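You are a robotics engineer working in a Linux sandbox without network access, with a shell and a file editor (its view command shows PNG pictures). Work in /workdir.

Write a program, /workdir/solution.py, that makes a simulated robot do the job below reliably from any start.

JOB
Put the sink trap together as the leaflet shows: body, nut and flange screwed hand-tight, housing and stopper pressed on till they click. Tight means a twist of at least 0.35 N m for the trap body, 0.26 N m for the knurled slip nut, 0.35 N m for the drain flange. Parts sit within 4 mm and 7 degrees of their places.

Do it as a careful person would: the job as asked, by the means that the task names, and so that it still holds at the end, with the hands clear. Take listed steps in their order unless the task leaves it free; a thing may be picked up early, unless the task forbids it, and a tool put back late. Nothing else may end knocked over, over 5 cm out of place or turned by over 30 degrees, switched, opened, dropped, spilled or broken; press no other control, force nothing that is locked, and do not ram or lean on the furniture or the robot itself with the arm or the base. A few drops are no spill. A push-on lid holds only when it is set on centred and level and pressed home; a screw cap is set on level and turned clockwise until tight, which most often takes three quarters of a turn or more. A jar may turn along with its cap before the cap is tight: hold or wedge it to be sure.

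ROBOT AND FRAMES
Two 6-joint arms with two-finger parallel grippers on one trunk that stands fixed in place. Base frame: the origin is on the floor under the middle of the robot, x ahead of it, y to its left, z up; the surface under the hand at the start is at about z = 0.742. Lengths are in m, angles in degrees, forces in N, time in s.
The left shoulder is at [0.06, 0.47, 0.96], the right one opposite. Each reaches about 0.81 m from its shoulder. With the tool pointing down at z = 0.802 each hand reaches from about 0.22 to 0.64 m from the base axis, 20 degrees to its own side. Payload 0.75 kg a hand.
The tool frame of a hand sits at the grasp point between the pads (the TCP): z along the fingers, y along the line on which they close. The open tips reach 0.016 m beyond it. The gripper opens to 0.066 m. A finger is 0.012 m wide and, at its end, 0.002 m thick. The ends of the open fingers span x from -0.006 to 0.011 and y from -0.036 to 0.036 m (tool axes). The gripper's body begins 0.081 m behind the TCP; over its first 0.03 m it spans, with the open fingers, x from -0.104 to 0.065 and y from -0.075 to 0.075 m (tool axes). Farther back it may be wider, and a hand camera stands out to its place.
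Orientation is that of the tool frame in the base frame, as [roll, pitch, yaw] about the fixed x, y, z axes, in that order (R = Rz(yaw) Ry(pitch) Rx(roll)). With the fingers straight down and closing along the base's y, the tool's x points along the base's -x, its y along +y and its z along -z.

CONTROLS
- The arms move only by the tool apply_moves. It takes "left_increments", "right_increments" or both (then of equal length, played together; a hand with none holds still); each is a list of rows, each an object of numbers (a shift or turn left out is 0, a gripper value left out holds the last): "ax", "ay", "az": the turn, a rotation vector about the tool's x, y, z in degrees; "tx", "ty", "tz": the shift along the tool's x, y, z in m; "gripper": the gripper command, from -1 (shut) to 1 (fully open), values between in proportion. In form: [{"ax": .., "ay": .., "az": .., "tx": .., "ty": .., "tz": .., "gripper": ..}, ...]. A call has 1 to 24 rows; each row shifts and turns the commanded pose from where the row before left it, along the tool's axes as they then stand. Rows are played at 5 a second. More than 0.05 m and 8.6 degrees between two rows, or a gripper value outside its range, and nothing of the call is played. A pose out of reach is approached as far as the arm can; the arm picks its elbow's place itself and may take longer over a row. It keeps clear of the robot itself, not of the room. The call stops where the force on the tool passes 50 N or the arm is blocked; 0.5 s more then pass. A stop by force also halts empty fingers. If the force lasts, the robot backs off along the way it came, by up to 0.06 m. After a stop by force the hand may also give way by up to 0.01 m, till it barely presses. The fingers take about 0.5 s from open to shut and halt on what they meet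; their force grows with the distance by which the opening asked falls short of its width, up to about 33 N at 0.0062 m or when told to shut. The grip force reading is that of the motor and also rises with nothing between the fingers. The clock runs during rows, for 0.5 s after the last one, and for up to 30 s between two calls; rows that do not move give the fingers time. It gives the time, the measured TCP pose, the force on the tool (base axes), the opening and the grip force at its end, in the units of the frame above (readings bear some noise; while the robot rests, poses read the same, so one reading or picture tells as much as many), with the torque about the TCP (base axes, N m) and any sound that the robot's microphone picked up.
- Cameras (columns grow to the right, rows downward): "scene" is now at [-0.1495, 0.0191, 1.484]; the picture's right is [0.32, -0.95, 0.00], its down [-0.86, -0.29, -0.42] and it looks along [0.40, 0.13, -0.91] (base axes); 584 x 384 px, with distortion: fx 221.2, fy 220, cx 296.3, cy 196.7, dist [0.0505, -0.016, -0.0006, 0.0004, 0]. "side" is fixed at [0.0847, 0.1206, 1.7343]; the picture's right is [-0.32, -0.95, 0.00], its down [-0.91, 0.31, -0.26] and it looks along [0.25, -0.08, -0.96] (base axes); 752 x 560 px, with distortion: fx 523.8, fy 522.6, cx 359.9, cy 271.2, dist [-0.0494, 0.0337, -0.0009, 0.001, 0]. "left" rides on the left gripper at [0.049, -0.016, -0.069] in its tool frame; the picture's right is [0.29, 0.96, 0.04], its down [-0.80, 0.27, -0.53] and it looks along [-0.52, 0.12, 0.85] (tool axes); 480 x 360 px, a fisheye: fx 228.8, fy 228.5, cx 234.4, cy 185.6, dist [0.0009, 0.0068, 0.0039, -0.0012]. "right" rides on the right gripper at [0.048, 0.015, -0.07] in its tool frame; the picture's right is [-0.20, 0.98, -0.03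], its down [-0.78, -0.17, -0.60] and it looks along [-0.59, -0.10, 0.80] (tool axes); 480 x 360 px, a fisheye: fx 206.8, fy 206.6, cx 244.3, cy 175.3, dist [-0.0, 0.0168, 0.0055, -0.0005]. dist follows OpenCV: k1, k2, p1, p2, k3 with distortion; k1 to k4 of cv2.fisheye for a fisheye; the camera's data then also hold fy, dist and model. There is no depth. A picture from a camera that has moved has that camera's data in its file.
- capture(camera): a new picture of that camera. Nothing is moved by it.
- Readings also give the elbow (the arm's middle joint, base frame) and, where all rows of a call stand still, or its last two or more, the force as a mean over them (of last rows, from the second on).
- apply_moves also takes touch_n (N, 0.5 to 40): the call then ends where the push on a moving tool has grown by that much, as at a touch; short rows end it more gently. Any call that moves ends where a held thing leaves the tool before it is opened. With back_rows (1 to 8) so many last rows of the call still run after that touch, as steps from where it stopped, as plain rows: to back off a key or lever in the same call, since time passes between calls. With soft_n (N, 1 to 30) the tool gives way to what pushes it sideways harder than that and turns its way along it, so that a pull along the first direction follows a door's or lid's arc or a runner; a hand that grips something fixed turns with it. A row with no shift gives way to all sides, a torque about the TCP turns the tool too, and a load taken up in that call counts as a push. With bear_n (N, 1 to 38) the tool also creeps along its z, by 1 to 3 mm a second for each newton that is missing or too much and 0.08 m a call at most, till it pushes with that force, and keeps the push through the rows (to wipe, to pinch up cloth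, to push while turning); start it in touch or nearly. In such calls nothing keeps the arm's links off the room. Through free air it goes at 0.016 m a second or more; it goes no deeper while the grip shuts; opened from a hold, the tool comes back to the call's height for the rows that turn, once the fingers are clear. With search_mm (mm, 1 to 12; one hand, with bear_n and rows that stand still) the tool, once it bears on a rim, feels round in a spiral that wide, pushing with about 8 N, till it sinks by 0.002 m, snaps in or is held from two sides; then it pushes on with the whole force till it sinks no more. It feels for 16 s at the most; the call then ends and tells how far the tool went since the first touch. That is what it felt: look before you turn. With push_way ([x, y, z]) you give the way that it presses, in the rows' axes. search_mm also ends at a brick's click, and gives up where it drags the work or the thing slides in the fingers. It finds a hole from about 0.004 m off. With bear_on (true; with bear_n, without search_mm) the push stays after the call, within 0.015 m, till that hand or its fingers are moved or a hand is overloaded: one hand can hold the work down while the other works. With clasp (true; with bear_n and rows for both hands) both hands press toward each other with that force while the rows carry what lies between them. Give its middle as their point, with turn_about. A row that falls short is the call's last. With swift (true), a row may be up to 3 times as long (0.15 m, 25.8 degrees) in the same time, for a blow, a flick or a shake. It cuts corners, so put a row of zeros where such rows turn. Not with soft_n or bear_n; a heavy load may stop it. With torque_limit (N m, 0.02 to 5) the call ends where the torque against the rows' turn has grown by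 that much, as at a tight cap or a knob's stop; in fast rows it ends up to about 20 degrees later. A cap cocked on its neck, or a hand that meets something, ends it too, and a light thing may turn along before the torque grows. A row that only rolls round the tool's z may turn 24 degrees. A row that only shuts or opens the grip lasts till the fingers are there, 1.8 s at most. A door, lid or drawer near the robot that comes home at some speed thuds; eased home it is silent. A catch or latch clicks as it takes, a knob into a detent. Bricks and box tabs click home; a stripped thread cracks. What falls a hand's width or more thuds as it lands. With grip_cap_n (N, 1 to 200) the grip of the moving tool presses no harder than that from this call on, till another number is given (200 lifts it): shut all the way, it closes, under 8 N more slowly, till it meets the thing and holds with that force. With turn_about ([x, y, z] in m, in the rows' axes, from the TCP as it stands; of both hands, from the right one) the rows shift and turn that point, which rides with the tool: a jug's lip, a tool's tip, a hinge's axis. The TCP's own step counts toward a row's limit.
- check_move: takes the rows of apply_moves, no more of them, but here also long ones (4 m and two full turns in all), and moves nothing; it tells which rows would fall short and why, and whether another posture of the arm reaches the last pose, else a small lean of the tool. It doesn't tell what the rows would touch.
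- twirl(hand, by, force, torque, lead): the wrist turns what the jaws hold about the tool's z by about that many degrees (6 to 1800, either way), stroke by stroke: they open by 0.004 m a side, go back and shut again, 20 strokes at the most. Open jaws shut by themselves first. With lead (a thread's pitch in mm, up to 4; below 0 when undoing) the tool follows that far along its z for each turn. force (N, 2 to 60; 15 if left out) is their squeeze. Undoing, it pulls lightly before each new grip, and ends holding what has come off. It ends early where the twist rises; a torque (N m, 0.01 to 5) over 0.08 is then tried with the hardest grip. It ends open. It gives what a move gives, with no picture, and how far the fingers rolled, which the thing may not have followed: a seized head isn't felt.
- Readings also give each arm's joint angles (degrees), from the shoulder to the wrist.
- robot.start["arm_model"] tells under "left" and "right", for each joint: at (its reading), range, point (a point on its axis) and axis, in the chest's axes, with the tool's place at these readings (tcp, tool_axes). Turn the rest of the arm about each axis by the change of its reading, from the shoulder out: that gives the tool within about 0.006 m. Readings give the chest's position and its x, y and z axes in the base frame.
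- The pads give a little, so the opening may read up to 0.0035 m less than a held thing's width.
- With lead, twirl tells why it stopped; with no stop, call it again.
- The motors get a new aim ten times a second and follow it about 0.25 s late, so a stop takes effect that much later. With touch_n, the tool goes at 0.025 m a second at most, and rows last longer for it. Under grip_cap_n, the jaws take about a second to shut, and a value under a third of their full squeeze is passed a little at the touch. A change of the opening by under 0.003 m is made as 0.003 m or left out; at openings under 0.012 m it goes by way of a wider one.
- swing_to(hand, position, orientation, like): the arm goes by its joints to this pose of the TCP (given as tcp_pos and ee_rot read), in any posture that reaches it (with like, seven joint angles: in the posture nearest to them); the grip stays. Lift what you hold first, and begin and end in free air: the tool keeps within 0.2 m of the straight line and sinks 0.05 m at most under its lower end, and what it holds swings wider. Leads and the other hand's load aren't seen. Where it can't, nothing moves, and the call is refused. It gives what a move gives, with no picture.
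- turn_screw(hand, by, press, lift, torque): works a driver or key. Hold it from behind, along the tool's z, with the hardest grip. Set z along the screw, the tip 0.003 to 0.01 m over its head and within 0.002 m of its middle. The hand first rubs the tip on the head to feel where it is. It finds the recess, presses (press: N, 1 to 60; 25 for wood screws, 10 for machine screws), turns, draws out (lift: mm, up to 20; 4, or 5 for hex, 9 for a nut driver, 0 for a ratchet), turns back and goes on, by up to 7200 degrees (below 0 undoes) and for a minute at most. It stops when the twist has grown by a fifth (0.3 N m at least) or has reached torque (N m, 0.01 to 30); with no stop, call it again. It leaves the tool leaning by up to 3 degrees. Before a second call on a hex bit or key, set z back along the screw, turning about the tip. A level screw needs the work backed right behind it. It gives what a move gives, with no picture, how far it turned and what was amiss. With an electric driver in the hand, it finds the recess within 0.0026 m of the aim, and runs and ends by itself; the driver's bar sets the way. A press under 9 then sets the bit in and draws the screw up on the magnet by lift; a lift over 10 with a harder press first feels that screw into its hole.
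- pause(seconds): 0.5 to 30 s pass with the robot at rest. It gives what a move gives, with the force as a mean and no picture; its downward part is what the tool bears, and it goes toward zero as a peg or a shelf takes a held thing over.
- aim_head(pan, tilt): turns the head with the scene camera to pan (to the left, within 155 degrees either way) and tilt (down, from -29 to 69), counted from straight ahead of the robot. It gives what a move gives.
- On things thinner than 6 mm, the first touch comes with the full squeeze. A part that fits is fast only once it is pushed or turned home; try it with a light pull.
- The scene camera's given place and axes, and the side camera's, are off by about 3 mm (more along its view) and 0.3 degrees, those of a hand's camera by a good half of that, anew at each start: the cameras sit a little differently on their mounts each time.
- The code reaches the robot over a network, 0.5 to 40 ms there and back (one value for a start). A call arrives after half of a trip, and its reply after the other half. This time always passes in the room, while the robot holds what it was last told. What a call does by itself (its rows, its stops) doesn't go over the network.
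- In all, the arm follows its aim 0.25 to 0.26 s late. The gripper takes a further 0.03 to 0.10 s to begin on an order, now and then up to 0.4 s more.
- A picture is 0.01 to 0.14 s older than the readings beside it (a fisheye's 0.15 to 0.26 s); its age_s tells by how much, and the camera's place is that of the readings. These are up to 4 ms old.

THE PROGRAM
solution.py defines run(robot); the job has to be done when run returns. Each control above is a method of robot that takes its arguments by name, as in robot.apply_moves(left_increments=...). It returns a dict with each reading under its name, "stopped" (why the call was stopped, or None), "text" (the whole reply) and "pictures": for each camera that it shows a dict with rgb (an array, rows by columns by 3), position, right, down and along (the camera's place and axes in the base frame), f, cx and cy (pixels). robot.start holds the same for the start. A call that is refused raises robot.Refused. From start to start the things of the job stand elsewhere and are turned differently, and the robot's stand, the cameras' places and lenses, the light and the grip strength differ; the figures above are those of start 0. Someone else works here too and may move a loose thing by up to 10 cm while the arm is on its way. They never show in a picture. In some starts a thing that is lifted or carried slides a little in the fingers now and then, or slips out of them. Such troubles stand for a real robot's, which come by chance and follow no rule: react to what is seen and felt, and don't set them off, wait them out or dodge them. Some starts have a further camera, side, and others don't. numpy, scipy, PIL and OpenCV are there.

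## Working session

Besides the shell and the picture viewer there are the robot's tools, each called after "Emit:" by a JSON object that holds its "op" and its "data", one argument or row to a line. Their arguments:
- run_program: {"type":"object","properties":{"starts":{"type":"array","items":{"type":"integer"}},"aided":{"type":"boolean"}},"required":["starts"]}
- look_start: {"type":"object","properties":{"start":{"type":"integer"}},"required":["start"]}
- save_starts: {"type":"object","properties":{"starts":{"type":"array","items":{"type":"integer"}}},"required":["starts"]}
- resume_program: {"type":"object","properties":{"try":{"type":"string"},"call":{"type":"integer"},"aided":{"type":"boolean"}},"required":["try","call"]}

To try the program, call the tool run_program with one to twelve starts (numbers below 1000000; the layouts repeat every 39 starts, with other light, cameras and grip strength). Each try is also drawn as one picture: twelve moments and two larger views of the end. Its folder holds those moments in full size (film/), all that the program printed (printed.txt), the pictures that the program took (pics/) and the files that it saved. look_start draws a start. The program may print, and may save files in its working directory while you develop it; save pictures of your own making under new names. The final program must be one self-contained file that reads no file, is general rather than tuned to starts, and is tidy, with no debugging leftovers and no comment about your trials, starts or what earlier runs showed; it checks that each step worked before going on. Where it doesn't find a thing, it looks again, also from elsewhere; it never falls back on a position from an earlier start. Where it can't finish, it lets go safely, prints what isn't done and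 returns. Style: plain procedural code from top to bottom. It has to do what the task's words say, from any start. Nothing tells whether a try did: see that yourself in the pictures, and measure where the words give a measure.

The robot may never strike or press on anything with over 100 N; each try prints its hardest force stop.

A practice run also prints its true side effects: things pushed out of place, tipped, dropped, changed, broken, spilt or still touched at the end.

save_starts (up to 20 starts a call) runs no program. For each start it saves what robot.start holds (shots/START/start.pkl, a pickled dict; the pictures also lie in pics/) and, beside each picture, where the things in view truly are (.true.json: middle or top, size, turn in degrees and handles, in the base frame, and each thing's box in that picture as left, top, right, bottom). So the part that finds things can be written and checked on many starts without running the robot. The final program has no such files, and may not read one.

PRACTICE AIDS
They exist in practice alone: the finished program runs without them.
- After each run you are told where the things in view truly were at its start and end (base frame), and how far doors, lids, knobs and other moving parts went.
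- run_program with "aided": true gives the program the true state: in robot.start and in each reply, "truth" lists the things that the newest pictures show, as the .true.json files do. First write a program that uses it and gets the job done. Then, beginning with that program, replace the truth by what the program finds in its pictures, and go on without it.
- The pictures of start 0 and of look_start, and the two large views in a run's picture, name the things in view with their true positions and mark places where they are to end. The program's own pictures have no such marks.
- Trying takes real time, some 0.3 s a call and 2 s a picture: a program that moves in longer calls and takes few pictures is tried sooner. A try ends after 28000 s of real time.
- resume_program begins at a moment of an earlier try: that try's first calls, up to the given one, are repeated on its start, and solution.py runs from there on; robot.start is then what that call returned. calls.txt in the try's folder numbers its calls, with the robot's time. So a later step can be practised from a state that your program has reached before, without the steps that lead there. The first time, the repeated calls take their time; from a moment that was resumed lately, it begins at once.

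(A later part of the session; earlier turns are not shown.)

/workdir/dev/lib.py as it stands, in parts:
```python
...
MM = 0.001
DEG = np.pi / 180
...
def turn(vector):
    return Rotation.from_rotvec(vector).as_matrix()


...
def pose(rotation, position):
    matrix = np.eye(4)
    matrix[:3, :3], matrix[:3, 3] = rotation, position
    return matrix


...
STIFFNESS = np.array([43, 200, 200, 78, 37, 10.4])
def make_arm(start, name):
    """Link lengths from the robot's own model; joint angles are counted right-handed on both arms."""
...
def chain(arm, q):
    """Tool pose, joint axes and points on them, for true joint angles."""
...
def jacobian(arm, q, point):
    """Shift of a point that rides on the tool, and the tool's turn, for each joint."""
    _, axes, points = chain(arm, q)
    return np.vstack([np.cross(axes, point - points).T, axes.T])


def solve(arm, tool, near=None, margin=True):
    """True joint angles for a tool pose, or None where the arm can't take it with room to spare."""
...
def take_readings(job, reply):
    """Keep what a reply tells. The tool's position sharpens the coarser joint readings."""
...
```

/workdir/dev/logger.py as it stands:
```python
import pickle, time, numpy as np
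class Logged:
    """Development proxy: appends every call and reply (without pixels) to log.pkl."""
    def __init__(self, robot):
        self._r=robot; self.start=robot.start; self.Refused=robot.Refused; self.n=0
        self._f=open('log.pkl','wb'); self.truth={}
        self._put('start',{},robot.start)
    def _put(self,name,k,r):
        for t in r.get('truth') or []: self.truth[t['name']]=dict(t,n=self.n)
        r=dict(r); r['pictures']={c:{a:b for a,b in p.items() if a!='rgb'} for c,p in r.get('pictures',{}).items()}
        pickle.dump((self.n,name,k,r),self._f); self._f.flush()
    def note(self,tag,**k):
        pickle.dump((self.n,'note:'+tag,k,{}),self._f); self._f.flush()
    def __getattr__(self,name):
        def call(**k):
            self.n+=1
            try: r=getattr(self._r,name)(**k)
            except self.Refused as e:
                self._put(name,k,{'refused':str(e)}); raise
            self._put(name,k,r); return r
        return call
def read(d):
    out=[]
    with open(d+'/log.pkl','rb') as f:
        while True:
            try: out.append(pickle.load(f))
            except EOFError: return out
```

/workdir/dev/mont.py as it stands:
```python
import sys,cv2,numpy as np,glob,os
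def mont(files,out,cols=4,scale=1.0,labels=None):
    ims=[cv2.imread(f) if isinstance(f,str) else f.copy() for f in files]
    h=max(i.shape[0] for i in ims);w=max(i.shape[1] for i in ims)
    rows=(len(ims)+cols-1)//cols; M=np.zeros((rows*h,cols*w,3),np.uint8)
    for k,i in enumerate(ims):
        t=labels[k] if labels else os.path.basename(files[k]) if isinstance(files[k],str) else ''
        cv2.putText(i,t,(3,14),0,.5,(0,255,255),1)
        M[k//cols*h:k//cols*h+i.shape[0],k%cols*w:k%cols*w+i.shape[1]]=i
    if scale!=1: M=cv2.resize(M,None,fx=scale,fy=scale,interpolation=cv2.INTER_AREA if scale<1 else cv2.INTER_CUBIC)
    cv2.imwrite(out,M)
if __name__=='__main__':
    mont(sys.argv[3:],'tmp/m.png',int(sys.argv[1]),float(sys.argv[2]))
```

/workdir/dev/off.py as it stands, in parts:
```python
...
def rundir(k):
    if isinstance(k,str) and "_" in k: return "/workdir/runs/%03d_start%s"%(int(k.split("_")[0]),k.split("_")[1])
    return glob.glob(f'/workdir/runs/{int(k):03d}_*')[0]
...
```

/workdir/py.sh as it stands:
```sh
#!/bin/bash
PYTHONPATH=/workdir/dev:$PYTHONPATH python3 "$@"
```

View /workdir/tmp/m1.png

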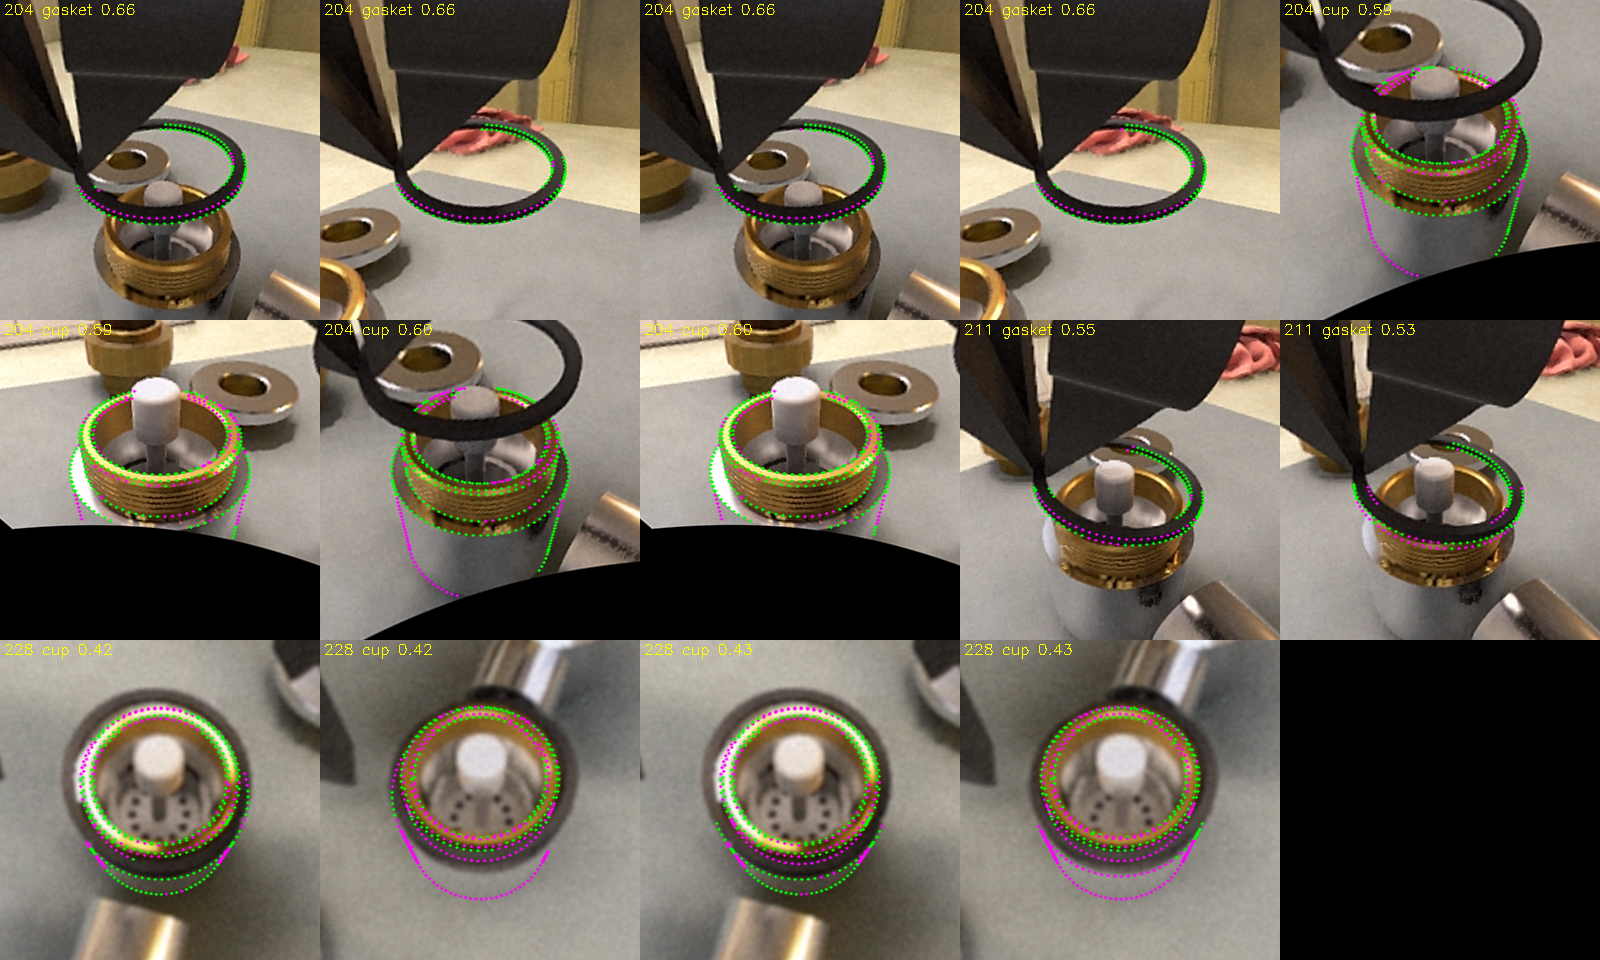

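View /workdir/tmp/m2.png

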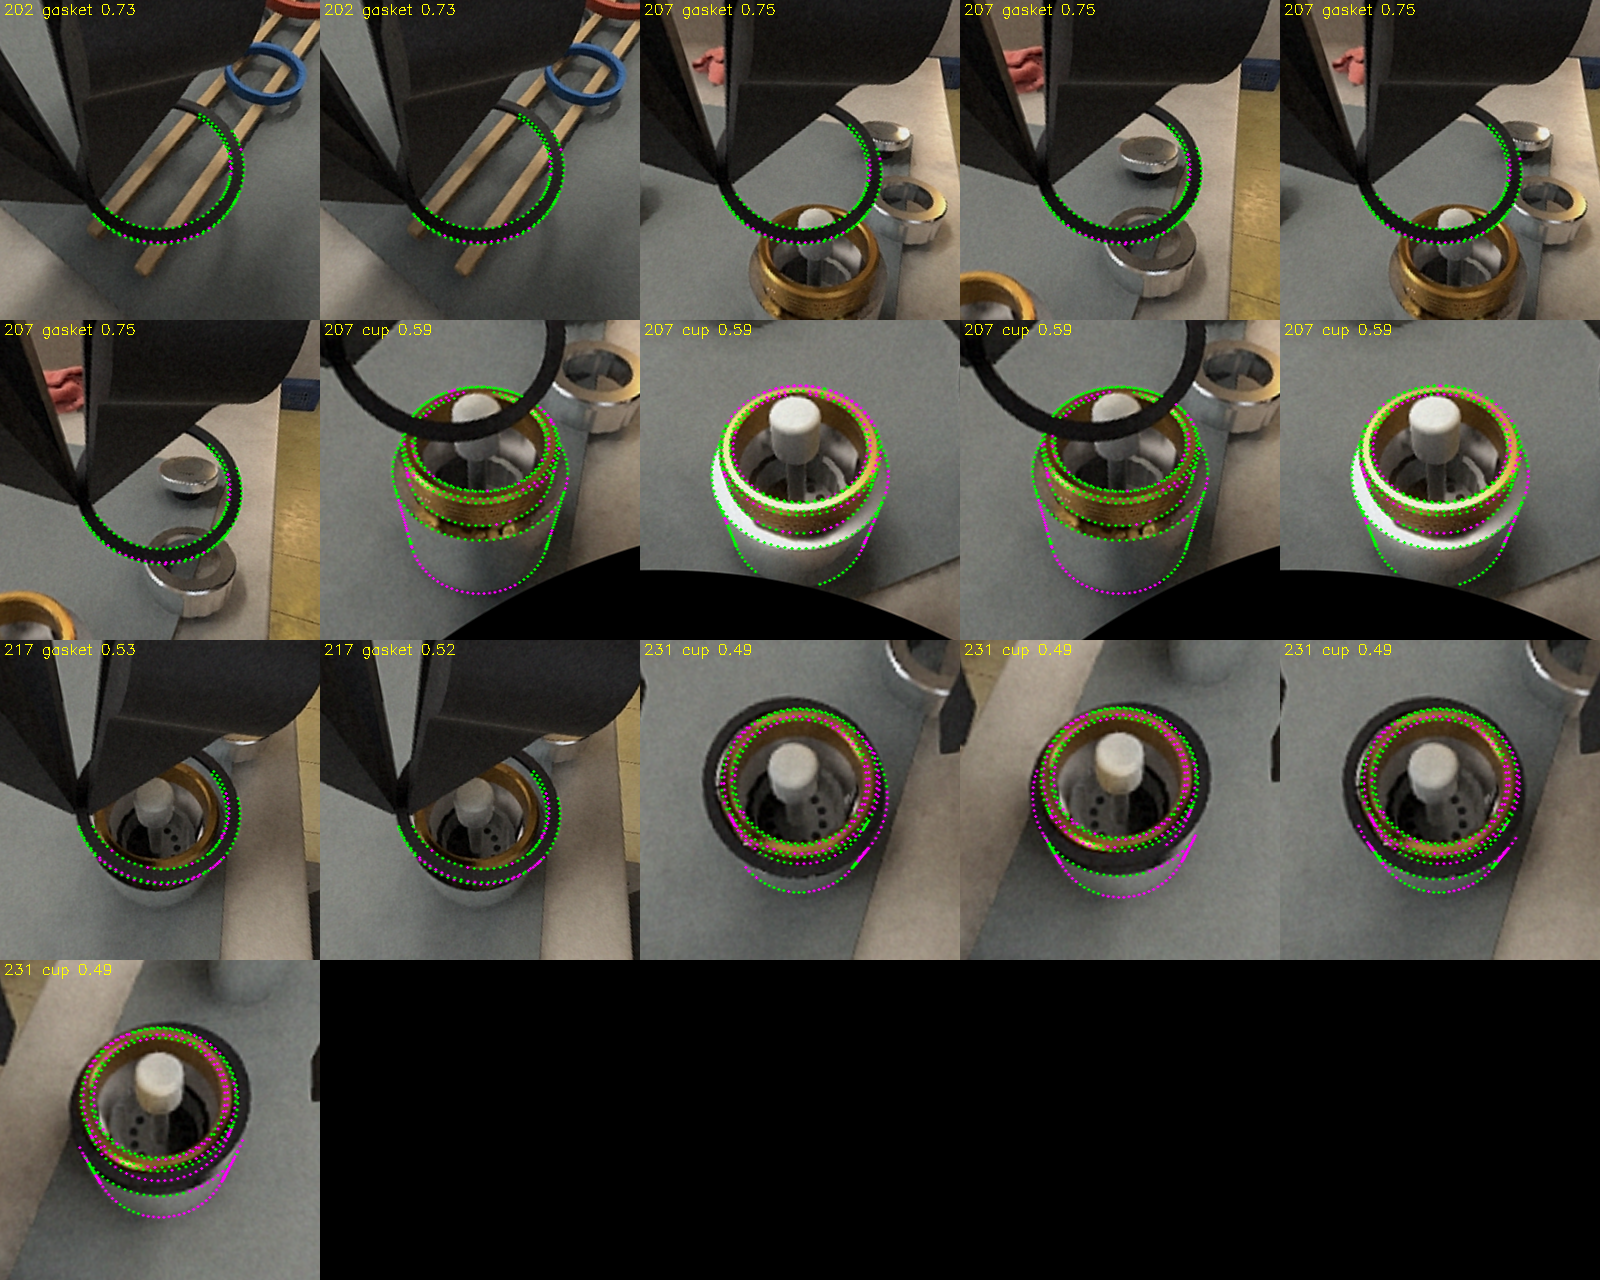

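```bash
cd /workdir && awk '$1>=209 && $1<=336' runs/032_start5/trace.txt | grep -v fit | cut -c1-130; awk '$1>=92 && $1<=121' runs/032_start5/trace.txt | grep -v fit | cut -c1-130
```

```text
211   down want 2.0 miss [ 1.00 -1.65 13.72] push 0.4 | z 77.5 gap 1.9 F [ 2.60 -8.20 -1.60] Mz 0.03 
212   down want 2.0 miss [ 0.62 -0.36 12.11] push 0.4 | z 75.8 gap 1.9 F [ 4.00 -8.80 -2.60] Mz 0.03 
213   down want 2.0 miss [-0.16 -0.15  9.99] push 0.1 | z 73.6 gap 1.9 F [ 2.80 -9.40 -1.20] Mz 0.05 
214   down want 2.0 miss [-0.41 -0.14  8.62] push 0.4 | z 72.2 gap 1.9 F [ 3.10 -7.80 -2.40] Mz 0.04 
215   down want 2.5 miss [-0.21 -1.06  8.48] push 2.8 | z 72.0 gap 1.9 F [ 1.40 -5.60 -1.50] Mz 0.01 
216   down want 2.0 miss [-0.31 -0.88  8.07] push 4.4 | z 71.6 gap 1.9 F [ 2.50 -5.50 -0.50] Mz 0.05 
217   down want 2.0 miss [-0.63 -0.54  6.28] push 2.3 | z 69.7 gap 1.9 F [ 3.00 -7.10 -1.10] Mz 0.07 
218   down want 2.0 miss [ 0.30 -0.07  5.10] push 1.5 | z 68.5 gap 1.9 F [ 2.10 -6.00 -0.80] Mz 0.06 
219   down want 2.0 miss [ 0.65 -0.32  4.63] push 3.1 | z 68.0 gap 1.9 F [ 1.90 -5.50 -1.90] Mz 0.03 
220   down want 2.0 miss [ 0.47  0.96  1.92] push 1.2 | z 65.2 gap 1.9 F [ 3.10 -5.10 -0.60] Mz 0.08 
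221   down want 1.9 miss [-0.29 -0.41  2.17] push 3.4 | z 65.4 gap 1.9 F [ 2.00 -4.40  0.10] Mz 0.04 
222   down want 2.0 miss [-0.51 -0.21  0.90] push 2.0 | z 64.1 gap 1.9 F [ 2.10 -5.20 -1.20] Mz 0.08 
223   down want 1.2 miss [-0.41  0.19 -0.48] push 0.9 | z 62.6 gap 1.9 F [ 1.50 -5.80 -0.20] Mz 0.05 
225   down want 2.0 miss [-0.10  0.48  9.83] push 0.3 | z 61.3 gap 1.9 F [ 1.80 -4.70 -0.20] Mz 0.02 
226   down want 2.0 miss [ 0.03  0.47  9.91] push 2.4 | z 61.4 gap 1.9 F [ 0.70 -1.50 -0.30] Mz 0.04 
227   down want 2.0 miss [ 0.26 -0.41 10.18] push 4.7 | z 61.6 gap 1.9 F [ 0.60 -2.20  0.40] Mz 0.03 
228   down want 2.0 miss [ 0.81 -1.08 10.60] push 7.1 | z 62.0 gap 1.9 F [ 0.50 -2.30  0.60] Mz 0.05 
229   down want 2.0 miss [ 0.89 -0.35  8.99] push 3.7 | z 60.4 gap 1.9 F [ 0.70 -2.80  0.20] Mz 0.03 
230   down want 2.0 miss [ 1.00 -0.47  8.61] push 5.4 | z 60.0 gap 1.9 F [ 0.20 -1.70  1.00] Mz 0.03 
231   down want 2.0 miss [ 0.41  0.87  5.95] push 2.4 | z 57.2 gap 1.9 F [ 1.10 -0.60  1.50] Mz 0.06 
232   down want 2.0 miss [ 0.06 -0.25  6.11] push 4.5 | z 57.4 gap 1.9 F [ 1.10 -1.20  1.80] Mz 0.06 
232 rests 4.11 | z 57.4 gap 1.9 F [ 1.10 -1.20  1.80] Mz 0.06 
240   down want 2.0 miss [ 0.41 -1.84  9.03] push 0.4 | z 72.6 gap 1.9 F [-0.80 -1.00  1.10] Mz 0.08 
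241   down want 2.0 miss [-0.46 -0.64  5.13] push 0.0 | z 68.6 gap 1.9 F [ 0.60 -1.30  1.00] Mz 0.03 
242   down want 2.0 miss [-1.19 -0.03  1.83] push 0.0 | z 65.1 gap 1.9 F [ 0.40 -2.10  1.40] Mz 0.03 
243   down want 1.8 miss [-0.96 -0.41  1.76] push 1.8 | z 65.1 gap 1.9 F [-1.00 -0.60  2.10] Mz 0.09 
244   down want 1.8 miss [ 0.69  0.74  0.27] push 1.0 | z 63.5 gap 1.9 F [ 0.00 -2.00  0.90] Mz 0.09 
247   down want 2.0 miss [-0.10 -1.54 11.21] push 0.0 | z 74.9 gap 1.9 F [ 3.40 -8.90 -1.60] Mz 0.05 
248   down want 2.0 miss [-0.10 -0.31  8.92] push 0.0 | z 72.5 gap 1.9 F [ 2.60 -8.50 -1.00] Mz 0.04 
249   down want 2.0 miss [ 0.03  0.17  7.81] push 0.4 | z 71.3 gap 1.9 F [ 3.40 -7.80 -1.80] Mz 0.03 
250   down want 2.3 miss [ 0.03  0.48  6.72] push 1.6 | z 70.2 gap 1.9 F [ 1.30 -4.10 -1.60] Mz 0.05 
251   down want 2.0 miss [ 0.40 -0.23  7.24] push 4.2 | z 70.7 gap 1.9 F [ 1.10 -4.90 -1.50] Mz 0.07 
252   down want 2.0 miss [ 0.77 -0.21  6.35] push 5.3 | z 69.8 gap 1.9 F [ 2.20 -6.50 -0.80] Mz 0.03 
253   down want 2.0 miss [ 0.12 -1.19  6.57] push 7.5 | z 70.0 gap 1.9 F [ 2.10 -5.40 -1.10] Mz 0.03 
254   down want 2.0 miss [-1.07  0.44  1.66] push 2.3 | z 64.9 gap 1.9 F [ 2.60 -6.40 -0.70] Mz 0.05 
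255   down want 1.7 miss [-0.75  0.53  1.58] push 3.9 | z 64.8 gap 1.9 F [ 1.30 -1.90  0.10] Mz 0.06 
256   down want 1.6 miss [-0.23 -0.04  2.01] push 5.9 | z 65.2 gap 1.9 F [ 0.90 -1.90 -0.50] Mz 0.03 
257   down want 2.0 miss [ 0.11 -0.45  1.63] push 7.5 | z 64.8 gap 1.9 F [ 1.70 -4.40 -1.10] Mz 0.05 
258   down want 1.6 miss [ 0.57 -0.19  0.53] push 4.0 | z 63.7 gap 1.9 F [ 1.70 -3.80 -0.30] Mz 0.04 
260   down want 2.0 miss [ 1.13 -0.47 12.56] push 2.1 | z 63.8 gap 1.9 F [ 1.30 -3.20  0.00] Mz 0.06 
261   down want 2.0 miss [ 0.51  1.49  8.91] push 0.2 | z 60.0 gap 1.9 F [ 1.60 -4.60 -0.70] Mz 0.05 
262   down want 2.0 miss [ 0.54  0.35  8.96] push 2.3 | z 60.1 gap 1.9 F [ 0.80 -2.80  0.60] Mz 0.08 
263   down want 2.0 miss [-0.53 -0.53  9.28] push 4.6 | z 60.4 gap 1.9 F [-0.80  0.30  0.60] Mz 0.03 
264   down want 2.0 miss [-0.33 -1.32  9.61] push 6.9 | z 60.7 gap 1.9 F [-1.10  3.90  0.90] Mz 0.05 
265   down want 2.0 miss [-0.20 -2.12  9.67] push 9.0 | z 60.7 gap 1.9 F [-0.70 -0.80  1.00] Mz 0.05 
265 rests 7.67 | z 60.7 gap 1.9 F [-0.70 -0.80  1.00] Mz 0.05 
273   down want 2.0 miss [-0.24 -1.43 11.85] push 0.3 | z 75.5 gap 1.9 F [ 3.80 -7.70 -0.50] Mz 0.06 
274   down want 2.0 miss [-0.79 -0.70 10.48] push 0.5 | z 74.1 gap 1.9 F [ 2.80 -8.50 -1.60] Mz 0.03 
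275   down want 2.0 miss [-0.88 -0.39  9.07] push 0.5 | z 72.6 gap 1.9 F [ 3.10 -7.90 -1.80] Mz 0.02 
276   down want 2.0 miss [-0.34 -0.93  9.01] push 2.5 | z 72.5 gap 1.9 F [ 1.50 -6.10 -0.50] Mz 0.05 
277   down want 2.0 miss [ 0.40 -0.41  8.03] push 3.5 | z 71.5 gap 1.9 F [ 2.90 -7.10 -1.00] Mz 0.02 
278   down want 2.0 miss [ 0.84 -0.58  7.65] push 5.1 | z 71.1 gap 1.9 F [ 2.10 -7.00 -0.80] Mz 0.05 
279   down want 2.0 miss [ 0.64 -0.78  6.36] push 2.9 | z 69.8 gap 1.9 F [ 2.50 -4.90 -0.90] Mz 0.00 
280   down want 2.0 miss [ 0.45 -0.63  5.30] push 1.9 | z 68.6 gap 1.9 F [ 2.60 -4.90  0.40] Mz 0.05 
281   down want 2.0 miss [-0.22  0.95  1.59] push 0.1 | z 64.8 gap 1.9 F [ 2.30 -6.70 -1.00] Mz 0.06 
282   down want 1.6 miss [-0.10  0.81  1.60] push 1.7 | z 64.8 gap 1.9 F [ 1.20 -3.40 -0.50] Mz 0.03 
283   down want 1.6 miss [-0.77  0.05  1.23] push 2.9 | z 64.4 gap 1.9 F [ 1.90 -4.80 -0.30] Mz 0.01 
284   down want 1.2 miss [-1.07 -0.04 -0.04] push 1.5 | z 63.0 gap 1.9 F [ 0.30 -0.70 -0.70] Mz 0.07 
287   down want 2.0 miss [ 0.69 -1.67 11.01] push 0.1 | z 74.6 gap 1.9 F [ 2.80 -8.70 -1.00] Mz 0.06 
288   down want 2.0 miss [-0.11 -0.34  8.82] push 0.0 | z 72.3 gap 1.9 F [ 3.00 -8.40 -1.30] Mz 0.04 
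289   down want 2.0 miss [ 0.53 -0.17  8.23] push 1.4 | z 71.7 gap 1.9 F [ 2.60 -6.90 -0.80] Mz 0.04 
290   down want 2.0 miss [ 0.88  0.46  6.93] push 1.1 | z 70.3 gap 1.9 F [ 3.10 -7.10 -1.10] Mz 0.04 
291   down want 2.3 miss [ 1.14  0.17  6.46] push 2.9 | z 69.8 gap 1.9 F [ 2.40 -5.70 -1.40] Mz 0.04 
292   down want 2.0 miss [ 1.20 -0.43  6.67] push 5.1 | z 70.0 gap 1.9 F [ 1.70 -6.10 -0.30] Mz 0.02 
293   down want 2.0 miss [-0.21 -0.21  4.08] push 2.3 | z 67.3 gap 1.9 F [ 2.40 -6.60 -0.60] Mz -0.03 
294   down want 2.0 miss [-0.52 -0.39  3.20] push 3.4 | z 66.4 gap 1.9 F [ 1.90 -3.70  0.10] Mz 0.03 
295   down want 2.0 miss [-0.73 -0.70  2.44] push 4.6 | z 65.6 gap 1.9 F [ 1.40 -5.30 -1.20] Mz 0.05 
296   down want 2.0 miss [ 0.51 -0.57  2.76] push 6.9 | z 65.9 gap 1.9 F [ 1.30 -2.80  0.00] Mz 0.04 
297   down want 2.0 miss [ 0.52 -0.42  1.45] push 3.8 | z 64.6 gap 1.9 F [ 2.00 -3.80 -0.30] Mz 0.04 
298   down want 1.4 miss [ 0.41  0.57 -0.87] push 1.5 | z 62.2 gap 1.9 F [ 1.20 -3.90  0.50] Mz 0.03 
300   down want 2.0 miss [-0.89  0.02 10.05] push 1.0 | z 61.1 gap 1.9 F [ 1.20 -4.60 -0.10] Mz 0.05 
301   down want 2.0 miss [-1.21  0.17  8.57] push 0.8 | z 59.6 gap 1.9 F [ 1.30 -2.60 -0.40] Mz 0.01 
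302   down want 2.0 miss [-0.58 -0.40  8.82] push 3.0 | z 59.8 gap 1.9 F [-0.20 -0.60 -0.10] Mz 0.04 
303   down want 2.0 miss [ 0.17 -0.79  9.06] push 5.3 | z 60.0 gap 1.9 F [ 1.50 -3.30  0.00] Mz 0.07 
304   down want 2.0 miss [ 0.78 -0.72  8.11] push 6.3 | z 59.0 gap 1.9 F [ 1.60 -2.40  0.20] Mz 0.00 
305   down want 2.0 miss [ 0.86 -0.97  8.17] push 8.4 | z 59.1 gap 1.9 F [ 0.30 -0.10  1.50] Mz 0.04 
306   down want 2.0 miss [ 0.59 -1.12  7.10] push 4.6 | z 58.0 gap 1.9 F [ 0.00 -1.90  2.40] Mz 0.04 
306 rests 5.1 | z 58.0 gap 1.9 F [ 0.00 -1.90  2.40] Mz 0.04 
314   down want 2.0 miss [ 0.37 -0.40 10.55] push 0.0 | z 74.2 gap 1.9 F [ 3.20 -9.20 -1.20] Mz 0.07 
315   down want 2.0 miss [ 0.38 -0.54 10.18] push 1.6 | z 73.8 gap 1.9 F [ 2.90 -8.20 -1.30] Mz 0.04 
316   down want 2.0 miss [-0.40 -0.59  9.17] push 1.3 | z 72.8 gap 1.9 F [ 3.10 -7.20 -1.10] Mz 0.04 
317   down want 2.0 miss [-0.50 -0.77  8.99] push 3.1 | z 72.6 gap 1.9 F [ 1.80 -4.10 -1.20] Mz 0.04 
318   down want 2.0 miss [-0.71 -1.29  7.64] push 1.9 | z 71.2 gap 1.9 F [ 3.00 -6.90 -0.80] Mz 0.06 
319   down want 2.0 miss [-0.82 -0.45  5.43] push 0.8 | z 68.9 gap 1.9 F [ 2.30 -6.90 -1.30] Mz 0.05 
320   down want 2.2 miss [ 0.33  0.04  3.75] push 0.7 | z 67.1 gap 1.9 F [ 1.40 -5.90 -0.20] Mz 0.06 
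321   down want 2.0 miss [ 0.83  0.02  3.83] push 2.7 | z 67.2 gap 1.9 F [ 1.00 -4.90 -0.40] Mz 0.06 
322   down want 2.0 miss [ 0.89 -0.02  2.49] push 1.7 | z 65.8 gap 1.9 F [ 1.60 -5.00  0.20] Mz 0.05 
323   down want 2.0 miss [ 0.41 -0.28  1.51] push 2.7 | z 64.7 gap 1.9 F [ 1.00 -2.30 -1.10] Mz 0.02 
324   down want 1.5 miss [ 0.33 -0.21  0.93] push 3.7 | z 64.1 gap 1.9 F [ 2.80 -4.80  0.10] Mz 0.03 
325   down want 1.2 miss [ 0.46 -0.77  1.15] push 5.1 | z 64.3 gap 1.9 F [ 1.70 -3.10 -0.20] Mz 0.02 
326   down want 1.2 miss [-0.25 -0.01 -1.08] push 2.0 | z 62.0 gap 1.9 F [ 2.30 -4.10  0.20] Mz 0.01 
328   down want 2.0 miss [-0.59  0.37  8.68] push 0.0 | z 59.9 gap 1.9 F [ 1.40 -4.70  0.50] Mz 0.05 
329   down want 2.0 miss [-0.67  0.12  7.34] push 0.3 | z 58.4 gap 1.9 F [ 1.60 -4.00  0.40] Mz 0.07 
330   down want 2.0 miss [-0.78  0.51  5.67] push 0.3 | z 56.7 gap 1.9 F [ 2.20 -6.60  0.80] Mz 0.08 
331   down want 2.0 miss [-0.76  0.47  5.57] push 2.3 | z 56.6 gap 1.9 F [ 1.10 -2.70  0.30] Mz 0.09 
332   down want 2.0 miss [-0.54  0.18  5.37] push 4.1 | z 56.4 gap 1.9 F [ 1.60 -3.60  1.60] Mz 0.06 
333   down want 2.0 miss [-0.31  0.13  4.69] push 5.4 | z 55.7 gap 1.9 F [ 1.40 -3.90  0.50] Mz 0.07 
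334   down want 2.0 miss [-0.09 -0.10  4.61] push 7.3 | z 55.6 gap 1.9 F [ 0.80 -1.70  0.90] Mz 0.06 
335   down want 2.0 miss [-0.06 -0.42  3.84] push 8.5 | z 54.7 gap 1.9 F [-0.50 -1.80  0.70] Mz 0.05 
335 rests 1.84 | z 54.7 gap 1.9 F [-0.50 -1.80  0.70] Mz 0.05 
95   down want 2.0 miss [-0.09  0.14  9.17] push 0.0 | z 62.9 gap 66.0 F [ 5.80  4.80 -0.60] Mz 0.02 
96   down want 2.0 miss [-1.07 -0.87  7.18] push 0.0 | z 60.8 gap 66.0 F [ 6.20  5.50 -1.70] Mz 0.01 
97   down want 2.3 miss [-0.16 -0.19  6.67] push 1.8 | z 60.3 gap 66.0 F [ 5.30  4.80  0.10] Mz 0.03 
98   down want 2.0 miss [-0.05  0.02  5.98] push 3.1 | z 59.6 gap 66.0 F [ 5.20  4.60 -1.10] Mz 0.00 
99   down want 2.0 miss [-0.03  0.15  5.77] push 4.9 | z 59.4 gap 66.0 F [-1.90 -0.80 -0.90] Mz 0.00 
100   down want 2.0 miss [ 1.43  1.27  5.75] push 6.9 | z 59.3 gap 66.0 F [ 3.60  3.10 -0.70] Mz 0.02 
101   down want 2.0 miss [ 0.42  0.46  2.55] push 2.8 | z 56.0 gap 66.0 F [ 4.40  3.10 -0.60] Mz 0.00 
102   down want 2.0 miss [-1.19 -0.65 -1.44] push 0.4 | z 51.9 gap 66.0 F [ 4.30  3.80 -1.10] Mz 0.01 
103   down want 2.0 miss [-0.80 -0.85 28.25] push 0.4 | z 50.6 gap 66.0 F [ 3.90  3.10 -0.40] Mz -0.05 
104   down want 2.0 miss [-1.21 -0.94 26.85] push 0.5 | z 49.2 gap 66.0 F [ 3.80  3.40 -0.80] Mz -0.01 
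105   down want 2.0 miss [-1.69 -1.32 25.45] push 0.5 | z 47.7 gap 66.0 F [ 4.70  3.80 -1.00] Mz -0.03 
106   down want 2.0 miss [-1.06 -0.85 25.63] push 2.7 | z 47.9 gap 66.0 F [ 3.80  3.10  0.50] Mz -0.01 
107   down want 2.0 miss [-0.86 -0.83 24.63] push 1.9 | z 46.9 gap 66.0 F [ 2.60  2.50 -0.30] Mz -0.02 
108   down want 2.0 miss [-0.03  0.03 24.71] push 3.9 | z 47.0 gap 66.0 F [ 2.00  2.10 -0.50] Mz -0.02 
109   down want 2.0 miss [ 0.28 -0.04 24.72] push 6.0 | z 47.0 gap 66.0 F [-2.20 -1.80  0.40] Mz 0.02 
110   down want 2.0 miss [  0.92   0.43  24.70] push 7.9 | z 46.9 gap 66.0 F [ 0.70 -0.50  0.80] Mz 0.00 
111   down want 2.0 miss [  0.62   0.17  22.10] push 3.7 | z 44.2 gap 66.0 F [ 1.60  2.10  1.30] Mz -0.02 
112   down want 2.0 miss [-0.41 -1.04 19.31] push 1.4 | z 41.4 gap 66.0 F [ 1.10  2.10  1.00] Mz 0.04 
113   down want 4.1 miss [ 0.33 -0.06 19.10] push 5.3 | z 41.1 gap 66.0 F [ 1.00  0.50  1.80] Mz -0.01 
114   down want 2.0 miss [ 0.31 -0.12 16.79] push 2.5 | z 38.7 gap 66.0 F [ 0.70 -0.20  0.90] Mz 0.00 
115   down want 2.0 miss [-0.42 -0.88 13.31] push 0.5 | z 35.1 gap 66.0 F [-0.50 -1.90  1.30] Mz 0.00 
116   down want 5.3 miss [-0.34 -0.55  9.30] push 0.9 | z 31.0 gap 66.0 F [-1.40 -1.00  2.20] Mz -0.03 
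117   down want 3.7 miss [-0.18 -0.54  4.41] push 0.0 | z 25.9 gap 66.0 F [-1.20 -1.80  1.70] Mz 0.00 
118   down want 2.0 miss [-0.06 -0.26  3.30] push 0.4 | z 24.7 gap 66.0 F [ 0.90  0.90  0.80] Mz 0.04 
119   down want 2.0 miss [ 0.04 -0.15  2.09] push 0.6 | z 23.5 gap 66.0 F [ 0.40  0.40  0.80] Mz 0.01 
120   down want 2.0 miss [-0.31 -0.49 -1.39] push 0.0 | z 19.8 gap 66.0 F [-1.10 -1.60  1.40] Mz 0.03 
121 shut w 52.0 | z 19.8 gap 51.2 F [-2.30 -2.30  4.27] Mz -0.01 
```

```bash
cd /workdir && cat dev/cmds.py; cat > tmp/j1.py <<'EOF'
from off import *
k,hand,a,b=sys.argv[1],sys.argv[2],int(sys.argv[3]),int(sys.argv[4])
L=read(rundir(k)); s=L[0][3]
job=Record(arms=[make_arm(s,h) for h in('left','right')],heard=''); take_readings(job,s)
arm=job.arms[hand=='right']; C=None
for n,name,kw,r in L:
    if name=='swing_to' and kw['hand']==hand:
        C=pose(Rotation.from_euler('xyz',kw['orientation'],degrees=True).as_matrix(),kw['position'])
    rows=kw.get(hand+'_increments') if name=='apply_moves' else None
    if rows and C is not None:
        C0=C
        for w in rows: C=C@pose(turn(np.array([w.get(x,0) for x in('ax','ay','az')])*DEG),[w.get(x,0) for x in('tx','ty','tz')])
    if 'left_tcp_pos' in r:
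        prev=arm.read; take_readings(job,r)
        if rows and a<=n<=b:
            q=solve(arm,C,arm.read,margin=False); T=chain(arm,arm.read)[0]
            tau=-jacobian(arm,arm.read,T[:3,3]).T@np.r_[arm.force,arm.moment]
            print(n,len(rows),'cmd',(C-C0)[:3,3]/MM,'lag',(C-T)[:3,3]/MM,'dq',(arm.read-prev)/DEG,'aim-read',(q-arm.read)/DEG,'tau/K',tau/STIFFNESS/DEG)
EOF
./py.sh tmp/j1.py 32_5 left 245 266; ./py.sh tmp/j1.py 32_5 right 93 120
```

```text
"""Rebuild the commanded joint angles of a run."""
from off import *
def ik_free(arm,T,near):
    q=near.copy()
    for _ in range(6):
        C=chain(arm,q)[0]; q=q+np.linalg.lstsq(jacobian(arm,q,C[:3,3]),np.r_[T[:3,3]-C[:3,3],turn_vector(T[:3,:3]@C[:3,:3].T)],rcond=1e-3)[0]
    return q
def commands(k,state=None):
    L=read(rundir(k)); out=[]
    job=pickle.load(open('/workdir/runs/'+state,'rb')) if state else Record(arms=[make_arm(L[0][3],h) for h in('left','right')])
    C={a.name:chain(a,a.aim)[0] if state else None for a in job.arms}
    for n,name,kw,r in L:
        if 'left_tcp_pos' not in r: continue
        take_readings(job,r)
        for a in job.arms:
            h=a.name; moved=False
            if name=='swing_to' and kw['hand']==h: C[h]=pose(Rotation.from_euler('xyz',kw['orientation'],degrees=True).as_matrix(),kw['position'])
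            for row in kw.get(h+'_increments',[]):
                if C[h] is not None: C[h]=C[h]@pose(turn(np.array([row.get(x,0) for x in('ax','ay','az')])*DEG),[row.get(x,0) for x in('tx','ty','tz')]); moved=True
            if moved: out.append(Record(n=n,arm=a,q=a.read.copy(),aim=ik_free(a,C[h],a.read),F=np.array(r[h+'_wrist_force']),M=a.moment,r=r,kw=kw))
    return out
245 6 cmd [-3.89 -8.28 24.69] lag [ 0.93 -6.88 15.55] dq [-0.32  0.05 -3.52 -0.81  3.64  1.27] aim-read [-0.16 -0.45 -1.82 -0.05  0.67  0.32] tau/K [-0.86 -0.22 -0.40 -0.04 -1.49 -0.01]
246 3 cmd [ 3.24  2.01  7.73] lag [ 4.18 -5.71 26.88] dq [-0.04 -0.67  2.23  0.68 -2.26 -0.89] aim-read [ 0.14 -2.05 -0.70  0.08  0.14 -0.05] tau/K [-0.34  0.02  0.43 -0.09  2.09  0.18]
247 1 cmd [ 1.26  2.35 -2.00] lag [ 4.14 -5.43 27.19] dq [ 0.20 -0.16  0.75  0.03 -0.54 -0.03] aim-read [ 0.15 -2.26 -0.34  0.12 -0.09 -0.06] tau/K [ 0.61  0.05  0.53 -0.00  2.48  0.13]
248 1 cmd [ 0.06  0.92 -2.00] lag [ 4.20 -5.71 27.48] dq [ 0.05 -0.14  0.73  0.07 -0.59 -0.07] aim-read [ 0.13 -2.23 -0.47  0.13  0.02 -0.12] tau/K [ 1.09  0.14  0.54  0.04  2.35  0.06]
249 1 cmd [ 0.06  0.18 -2.00] lag [ 4.16 -6.02 26.59] dq [ 0.01 -0.06  0.36  0.12 -0.33 -0.17] aim-read [ 0.14 -2.07 -0.62  0.06  0.05 -0.05] tau/K [ 0.25 -0.01  0.45 -0.03  2.19  0.09]
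250 1 cmd [-0.06 -0.03 -2.29] lag [ 4.10 -6.35 25.40] dq [ 0.02  0.01  0.20  0.01 -0.20 -0.02] aim-read [ 0.11 -1.92 -0.68  0.12 -0.03 -0.15] tau/K [ 0.45 -0.14  0.15  0.05  0.98  0.11]
251 1 cmd [-0.15 -0.06 -2.01] lag [ 3.65 -5.80 22.90] dq [-0.01 -0.03  0.00  0.09 -0.18 -0.18] aim-read [ 0.10 -1.76 -0.56  0.09 -0.09 -0.08] tau/K [ 0.87 -0.12  0.19  0.12  1.10  0.15]
252 1 cmd [-2.76 -0.99 -2.00] lag [ 0.60 -6.90 21.79] dq [ 0.00  0.02  0.17  0.16 -0.25 -0.37] aim-read [-0.20 -1.65 -0.57  0.09 -0.02 -0.15] tau/K [ 0.68  0.10  0.42 -0.00  1.77 -0.01]
253 1 cmd [-0.46  0.13 -2.00] lag [ 0.83 -5.88 19.60] dq [-0.11 -0.00  0.01  0.11 -0.16 -0.24] aim-read [-0.13 -1.59 -0.32  0.07 -0.17 -0.07] tau/K [ 0.34  0.00  0.30  0.01  1.41  0.05]
254 1 cmd [ 2.45  1.84 -2.00] lag [ 4.38 -5.53 22.50] dq [-0.00  0.00  0.92  0.00 -0.79  0.03] aim-read [ 0.17 -1.67 -0.70  0.05  0.09  0.05] tau/K [ 0.30  0.13  0.44 -0.02  1.79  0.19]
255 1 cmd [ 0.38  0.23 -1.70] lag [ 4.45 -5.42 20.90] dq [ 0.03  0.02 -0.01 -0.01 -0.01 -0.03] aim-read [ 0.18 -1.57 -0.56  0.10 -0.15  0.04] tau/K [-0.37  0.08  0.16 -0.08  0.47  0.16]
256 1 cmd [ 0.20  0.13 -1.60] lag [ 4.15 -4.77 18.90] dq [ 0.03 -0.02  0.01  0.02 -0.21  0.04] aim-read [ 0.17 -1.44 -0.46  0.12 -0.15 -0.07] tau/K [-0.03 -0.04  0.08  0.01  0.36  0.02]
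257 1 cmd [ 0.12  0.06 -2.01] lag [ 3.98 -4.33 17.29] dq [ 0.01 -0.00  0.14  0.10 -0.33 -0.05] aim-read [ 0.18 -1.29 -0.49  0.08 -0.07 -0.10] tau/K [ 0.26 -0.03  0.23 -0.03  1.10  0.05]
258 1 cmd [-0.07  0.27 -1.63] lag [ 3.49 -4.34 16.76] dq [ 0.04 -0.01  0.26  0.09 -0.34 -0.10] aim-read [ 0.14 -1.23 -0.53  0.05  0.01 -0.10] tau/K [ 0.05  0.08  0.26 -0.05  0.95  0.01]
260 1 cmd [-2.89 -1.01 -2.00] lag [ 0.20 -5.24 14.66] dq [-0.01  0.00  0.02  0.18 -0.09 -0.50] aim-read [-0.16 -1.10 -0.41  0.04 -0.06 -0.05] tau/K [ 0.11  0.12  0.25 -0.04  0.84  0.16]
261 1 cmd [-0.68  0.28 -2.00] lag [ 0.13 -6.85 16.27] dq [ 0.01 -0.05  0.78  0.13 -0.49 -0.27] aim-read [-0.22 -1.03 -0.84  0.01  0.10  0.01] tau/K [ 0.41  0.06  0.29 -0.01  1.21  0.10]
262 1 cmd [-0.68 -0.30 -2.01] lag [-0.54 -6.09 14.25] dq [-0.04  0.06 -0.05  0.09 -0.25 -0.11] aim-read [-0.26 -0.91 -0.72  0.01  0.15 -0.07] tau/K [ 0.31  0.19  0.25  0.03  0.68  0.30]
263 1 cmd [-0.36 -0.18 -1.99] lag [ 0.19 -5.44 11.97] dq [-0.13 -0.03  0.04  0.08 -0.10 -0.20] aim-read [-0.16 -0.71 -0.70 -0.00  0.04 -0.01] tau/K [ 0.45  0.05 -0.02  0.10 -0.27  0.05]
264 1 cmd [ 2.84  1.44 -2.00] lag [ 2.84 -3.23  9.67] dq [ 0.00  0.01 -0.04  0.01 -0.19  0.09] aim-read [ 0.16 -0.64 -0.42 -0.05 -0.18  0.13] tau/K [-0.65 -0.03 -0.25 -0.02 -1.25  0.12]
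265 1 cmd [ 0.20  0.79 -2.00] lag [ 2.92 -1.70  7.67] dq [ 0.01 -0.01  0.06 -0.00 -0.31  0.02] aim-read [ 0.20 -0.63 -0.07  0.03 -0.26 -0.00] tau/K [ 0.75  0.17  0.11  0.07  0.11  0.10]
266 6 cmd [ 0.51 -4.32 47.68] lag [ 3.85 -7.16 30.64] dq [ 0.04 -1.11 -3.11 -1.40  5.50  2.39] aim-read [ 0.15 -2.11 -1.31 -0.33  0.45  0.48] tau/K [ 0.15 -0.25  0.03  0.01  0.78  0.03]
93 1 cmd [ 0.00  0.00  0.00] lag [ 1.72  3.78  7.58] dq [ 0.00  0.00  0.00  0.00  0.00  0.00] aim-read [ 0.15 -0.42 -0.67  0.07  0.06  0.07] tau/K [ 0.19 -0.19 -0.49  0.08 -2.05 -0.03]
94 4 cmd [-1.83 -1.05  4.49] lag [  3.02   3.94  20.77] dq [ 0.12  0.02  1.68 -0.00 -1.40 -0.03] aim-read [ 0.13 -2.50  0.77 -0.07 -0.81 -0.11] tau/K [ 0.79  0.13  0.52  0.12  2.29  0.02]
95 1 cmd [-0.99 -1.00 -2.00] lag [  3.73   4.44  22.56] dq [-0.01 -0.14  1.03  0.02 -0.69 -0.08] aim-read [ 0.13 -2.61  0.62 -0.09 -0.75 -0.08] tau/K [ 0.21  0.20  0.54 -0.01  2.21  0.09]
96 1 cmd [ 0.05 -0.08 -2.00] lag [  4.76   5.34  22.56] dq [ 0.00 -0.12  0.63 -0.03 -0.40  0.04] aim-read [ 0.12 -2.37  0.14 -0.06 -0.62 -0.15] tau/K [ 0.03  0.05  0.50 -0.04  2.41  0.03]
97 1 cmd [ 0.03 -0.03 -2.31] lag [  3.90   4.72  20.75] dq [-0.02  0.05 -0.01  0.02 -0.33 -0.02] aim-read [ 0.13 -2.26  0.30 -0.07 -0.60 -0.15] tau/K [-0.06  0.29  0.56 -0.05  2.06  0.14]
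98 1 cmd [-0.02  0.02 -2.00] lag [  3.79   4.54  19.44] dq [ 0.02  0.02  0.10 -0.02 -0.21  0.01] aim-read [ 0.12 -2.15  0.34 -0.05 -0.66 -0.17] tau/K [ 0.04  0.09  0.44 -0.04  1.98 -0.03]
99 1 cmd [ 0.02 -0.02 -2.00] lag [  3.80   4.41  17.64] dq [ 0.00 -0.03  0.09  0.02 -0.13 -0.00] aim-read [ 0.11 -1.98  0.37 -0.06 -0.79 -0.18] tau/K [-0.51 -0.23 -0.23 -0.10 -0.60  0.00]
100 1 cmd [ 0.02 -0.09 -2.00] lag [  2.43   3.32  15.64] dq [-0.00  0.00 -0.01 -0.04 -0.48 -0.05] aim-read [ 0.10 -1.86  0.52 -0.02 -0.59 -0.15] tau/K [ 0.05  0.05  0.29  0.01  1.27  0.07]
101 1 cmd [-0.86 -0.76 -2.00] lag [  2.56   3.35  16.85] dq [-0.01 -0.00  0.64  0.04 -0.55 -0.27] aim-read [ 0.11 -2.01  0.58 -0.05 -0.57  0.09] tau/K [ 0.48  0.11  0.37  0.04  1.52 -0.03]
102 1 cmd [-0.25 -0.28 -2.00] lag [  3.89   4.16  18.85] dq [ 0.03 -0.02  0.84 -0.01 -0.66 -0.00] aim-read [ 0.07 -1.94  0.03 -0.04 -0.26  0.07] tau/K [ 0.03  0.05  0.36 -0.03  1.61  0.02]
103 1 cmd [ 1.23 -1.37 -2.00] lag [  4.76   3.01  18.05] dq [-0.03  0.01  0.21 -0.03 -0.36 -0.22] aim-read [-0.09 -1.79 -0.09  0.01 -0.14  0.08] tau/K [ 0.29  0.12  0.35 -0.02  1.33 -0.31]
104 1 cmd [-0.04  0.04 -2.00] lag [  5.13   3.17  17.45] dq [ 0.01  0.00  0.28  0.02 -0.31  0.05] aim-read [-0.09 -1.64 -0.26 -0.01 -0.09  0.03] tau/K [ 0.02  0.09  0.35 -0.02  1.49 -0.07]
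105 1 cmd [ 0.04 -0.05 -2.00] lag [  5.64   3.50  16.85] dq [ 0.00  0.00  0.28  0.00 -0.24 -0.01] aim-read [-0.10 -1.49 -0.44 -0.01 -0.10  0.01] tau/K [ 0.28  0.09  0.40 -0.02  1.70 -0.20]
106 1 cmd [ 0.06 -0.07 -2.00] lag [  5.09   3.01  14.65] dq [-0.02 -0.02  0.01  0.03 -0.20 -0.12] aim-read [-0.10 -1.31 -0.36 -0.03 -0.15  0.10] tau/K [ 0.19  0.28  0.43 -0.02  1.37 -0.08]
107 1 cmd [ 0.03 -0.03 -2.00] lag [  4.94   2.99  13.65] dq [-0.00  0.01  0.17 -0.02 -0.31 -0.10] aim-read [-0.10 -1.17 -0.44  0.00 -0.09  0.19] tau/K [-0.06  0.09  0.26 -0.06  0.98 -0.14]
108 1 cmd [-0.02  0.02 -2.00] lag [  4.13   2.23  11.56] dq [ 0.01  0.00 -0.03 -0.00 -0.28  0.00] aim-read [-0.11 -1.01 -0.32  0.01 -0.06  0.18] tau/K [-0.14  0.03  0.18 -0.06  0.78 -0.13]
109 1 cmd [ 0.02 -0.02 -2.00] lag [ 3.85  2.30  9.55] dq [-0.03  0.00 -0.00  0.01 -0.05 -0.02] aim-read [-0.08 -0.85 -0.23  0.01 -0.26  0.18] tau/K [-0.12 -0.10 -0.24 -0.01 -1.03  0.08]
110 1 cmd [-0.17  0.02 -2.00] lag [ 3.07  1.91  7.56] dq [-0.00 -0.02  0.04 -0.01 -0.25 -0.01] aim-read [-0.06 -0.70 -0.13  0.03 -0.28  0.18] tau/K [ 0.63  0.10  0.04  0.14 -0.14 -0.03]
111 1 cmd [-1.66  0.98 -2.00] lag [ 1.71  3.20  8.15] dq [ 0.00  0.02  0.48 -0.01 -0.61  0.04] aim-read [ 0.12 -0.71 -0.24  0.03 -0.06  0.31] tau/K [-0.34  0.31  0.31 -0.10  0.71 -0.13]
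112 1 cmd [-0.37 -0.10 -2.00] lag [ 2.34  4.29  8.95] dq [-0.03 -0.01  0.59  0.02 -0.43 -0.03] aim-read [ 0.17 -0.62 -0.58  0.02  0.04  0.34] tau/K [-0.67  0.25  0.25 -0.11  0.58  0.20]
113 1 cmd [-0.20  0.22 -4.05] lag [ 1.45  3.63  5.10] dq [ 0.03 -0.01  0.06 -0.02 -0.41  0.01] aim-read [ 0.16 -0.26 -0.50  0.05 -0.04  0.33] tau/K [ 0.23  0.31  0.21  0.00  0.18 -0.09]
114 1 cmd [-0.20  0.04 -2.00] lag [ 1.25  3.76  5.41] dq [-0.02  0.14  0.19  0.04 -0.38 -0.02] aim-read [ 0.20 -0.26 -0.56  0.02  0.08  0.35] tau/K [ 0.46  0.13  0.07  0.08 -0.05 -0.03]
115 1 cmd [-0.19  0.07 -2.00] lag [ 1.75  4.52  6.90] dq [ 0.00  0.33  0.05 -0.03 -0.08  0.00] aim-read [ 0.21 -0.44 -0.50  0.06 -0.10  0.35] tau/K [ 0.81  0.11 -0.06  0.14 -0.60 -0.02]
116 1 cmd [-0.15  0.17 -5.32] lag [ 1.50  4.39  5.59] dq [ 0.02  0.40  0.02  0.01 -0.46 -0.00] aim-read [ 0.22 -0.37 -0.38  0.07 -0.26  0.34] tau/K [-0.10  0.23 -0.01 -0.03 -0.70 -0.20]
117 1 cmd [-0.07  0.08 -3.72] lag [ 1.23  4.48  6.76] dq [-0.01  0.52 -0.03  0.01 -0.46  0.03] aim-read [ 0.24 -0.55 -0.26  0.06 -0.23  0.30] tau/K [ 0.40  0.14 -0.07  0.09 -0.75 -0.02]
118 1 cmd [-0.11  0.12 -2.00] lag [ 1.01  4.40  5.86] dq [ 0.01 -0.03  0.29 -0.00 -0.49 -0.00] aim-read [ 0.25 -0.34 -0.51  0.07  0.04  0.31] tau/K [-0.10  0.16  0.15  0.01  0.22  0.19]
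119 1 cmd [-0.06  0.07 -2.00] lag [ 0.85  4.37  5.06] dq [ 0.00  0.12  0.02  0.00 -0.17 -0.00] aim-read [ 0.25 -0.27 -0.49  0.08 -0.02  0.31] tau/K [-0.04  0.13  0.08 -0.01  0.01  0.03]
120 1 cmd [-0.05  0.06 -2.00] lag [ 1.10  4.74  6.56] dq [ 0.00  0.38 -0.05 -0.01 -0.16 -0.00] aim-read [ 0.26 -0.46 -0.41  0.10 -0.09  0.30] tau/K [ 0.30  0.09 -0.09  0.07 -0.75  0.13]
```

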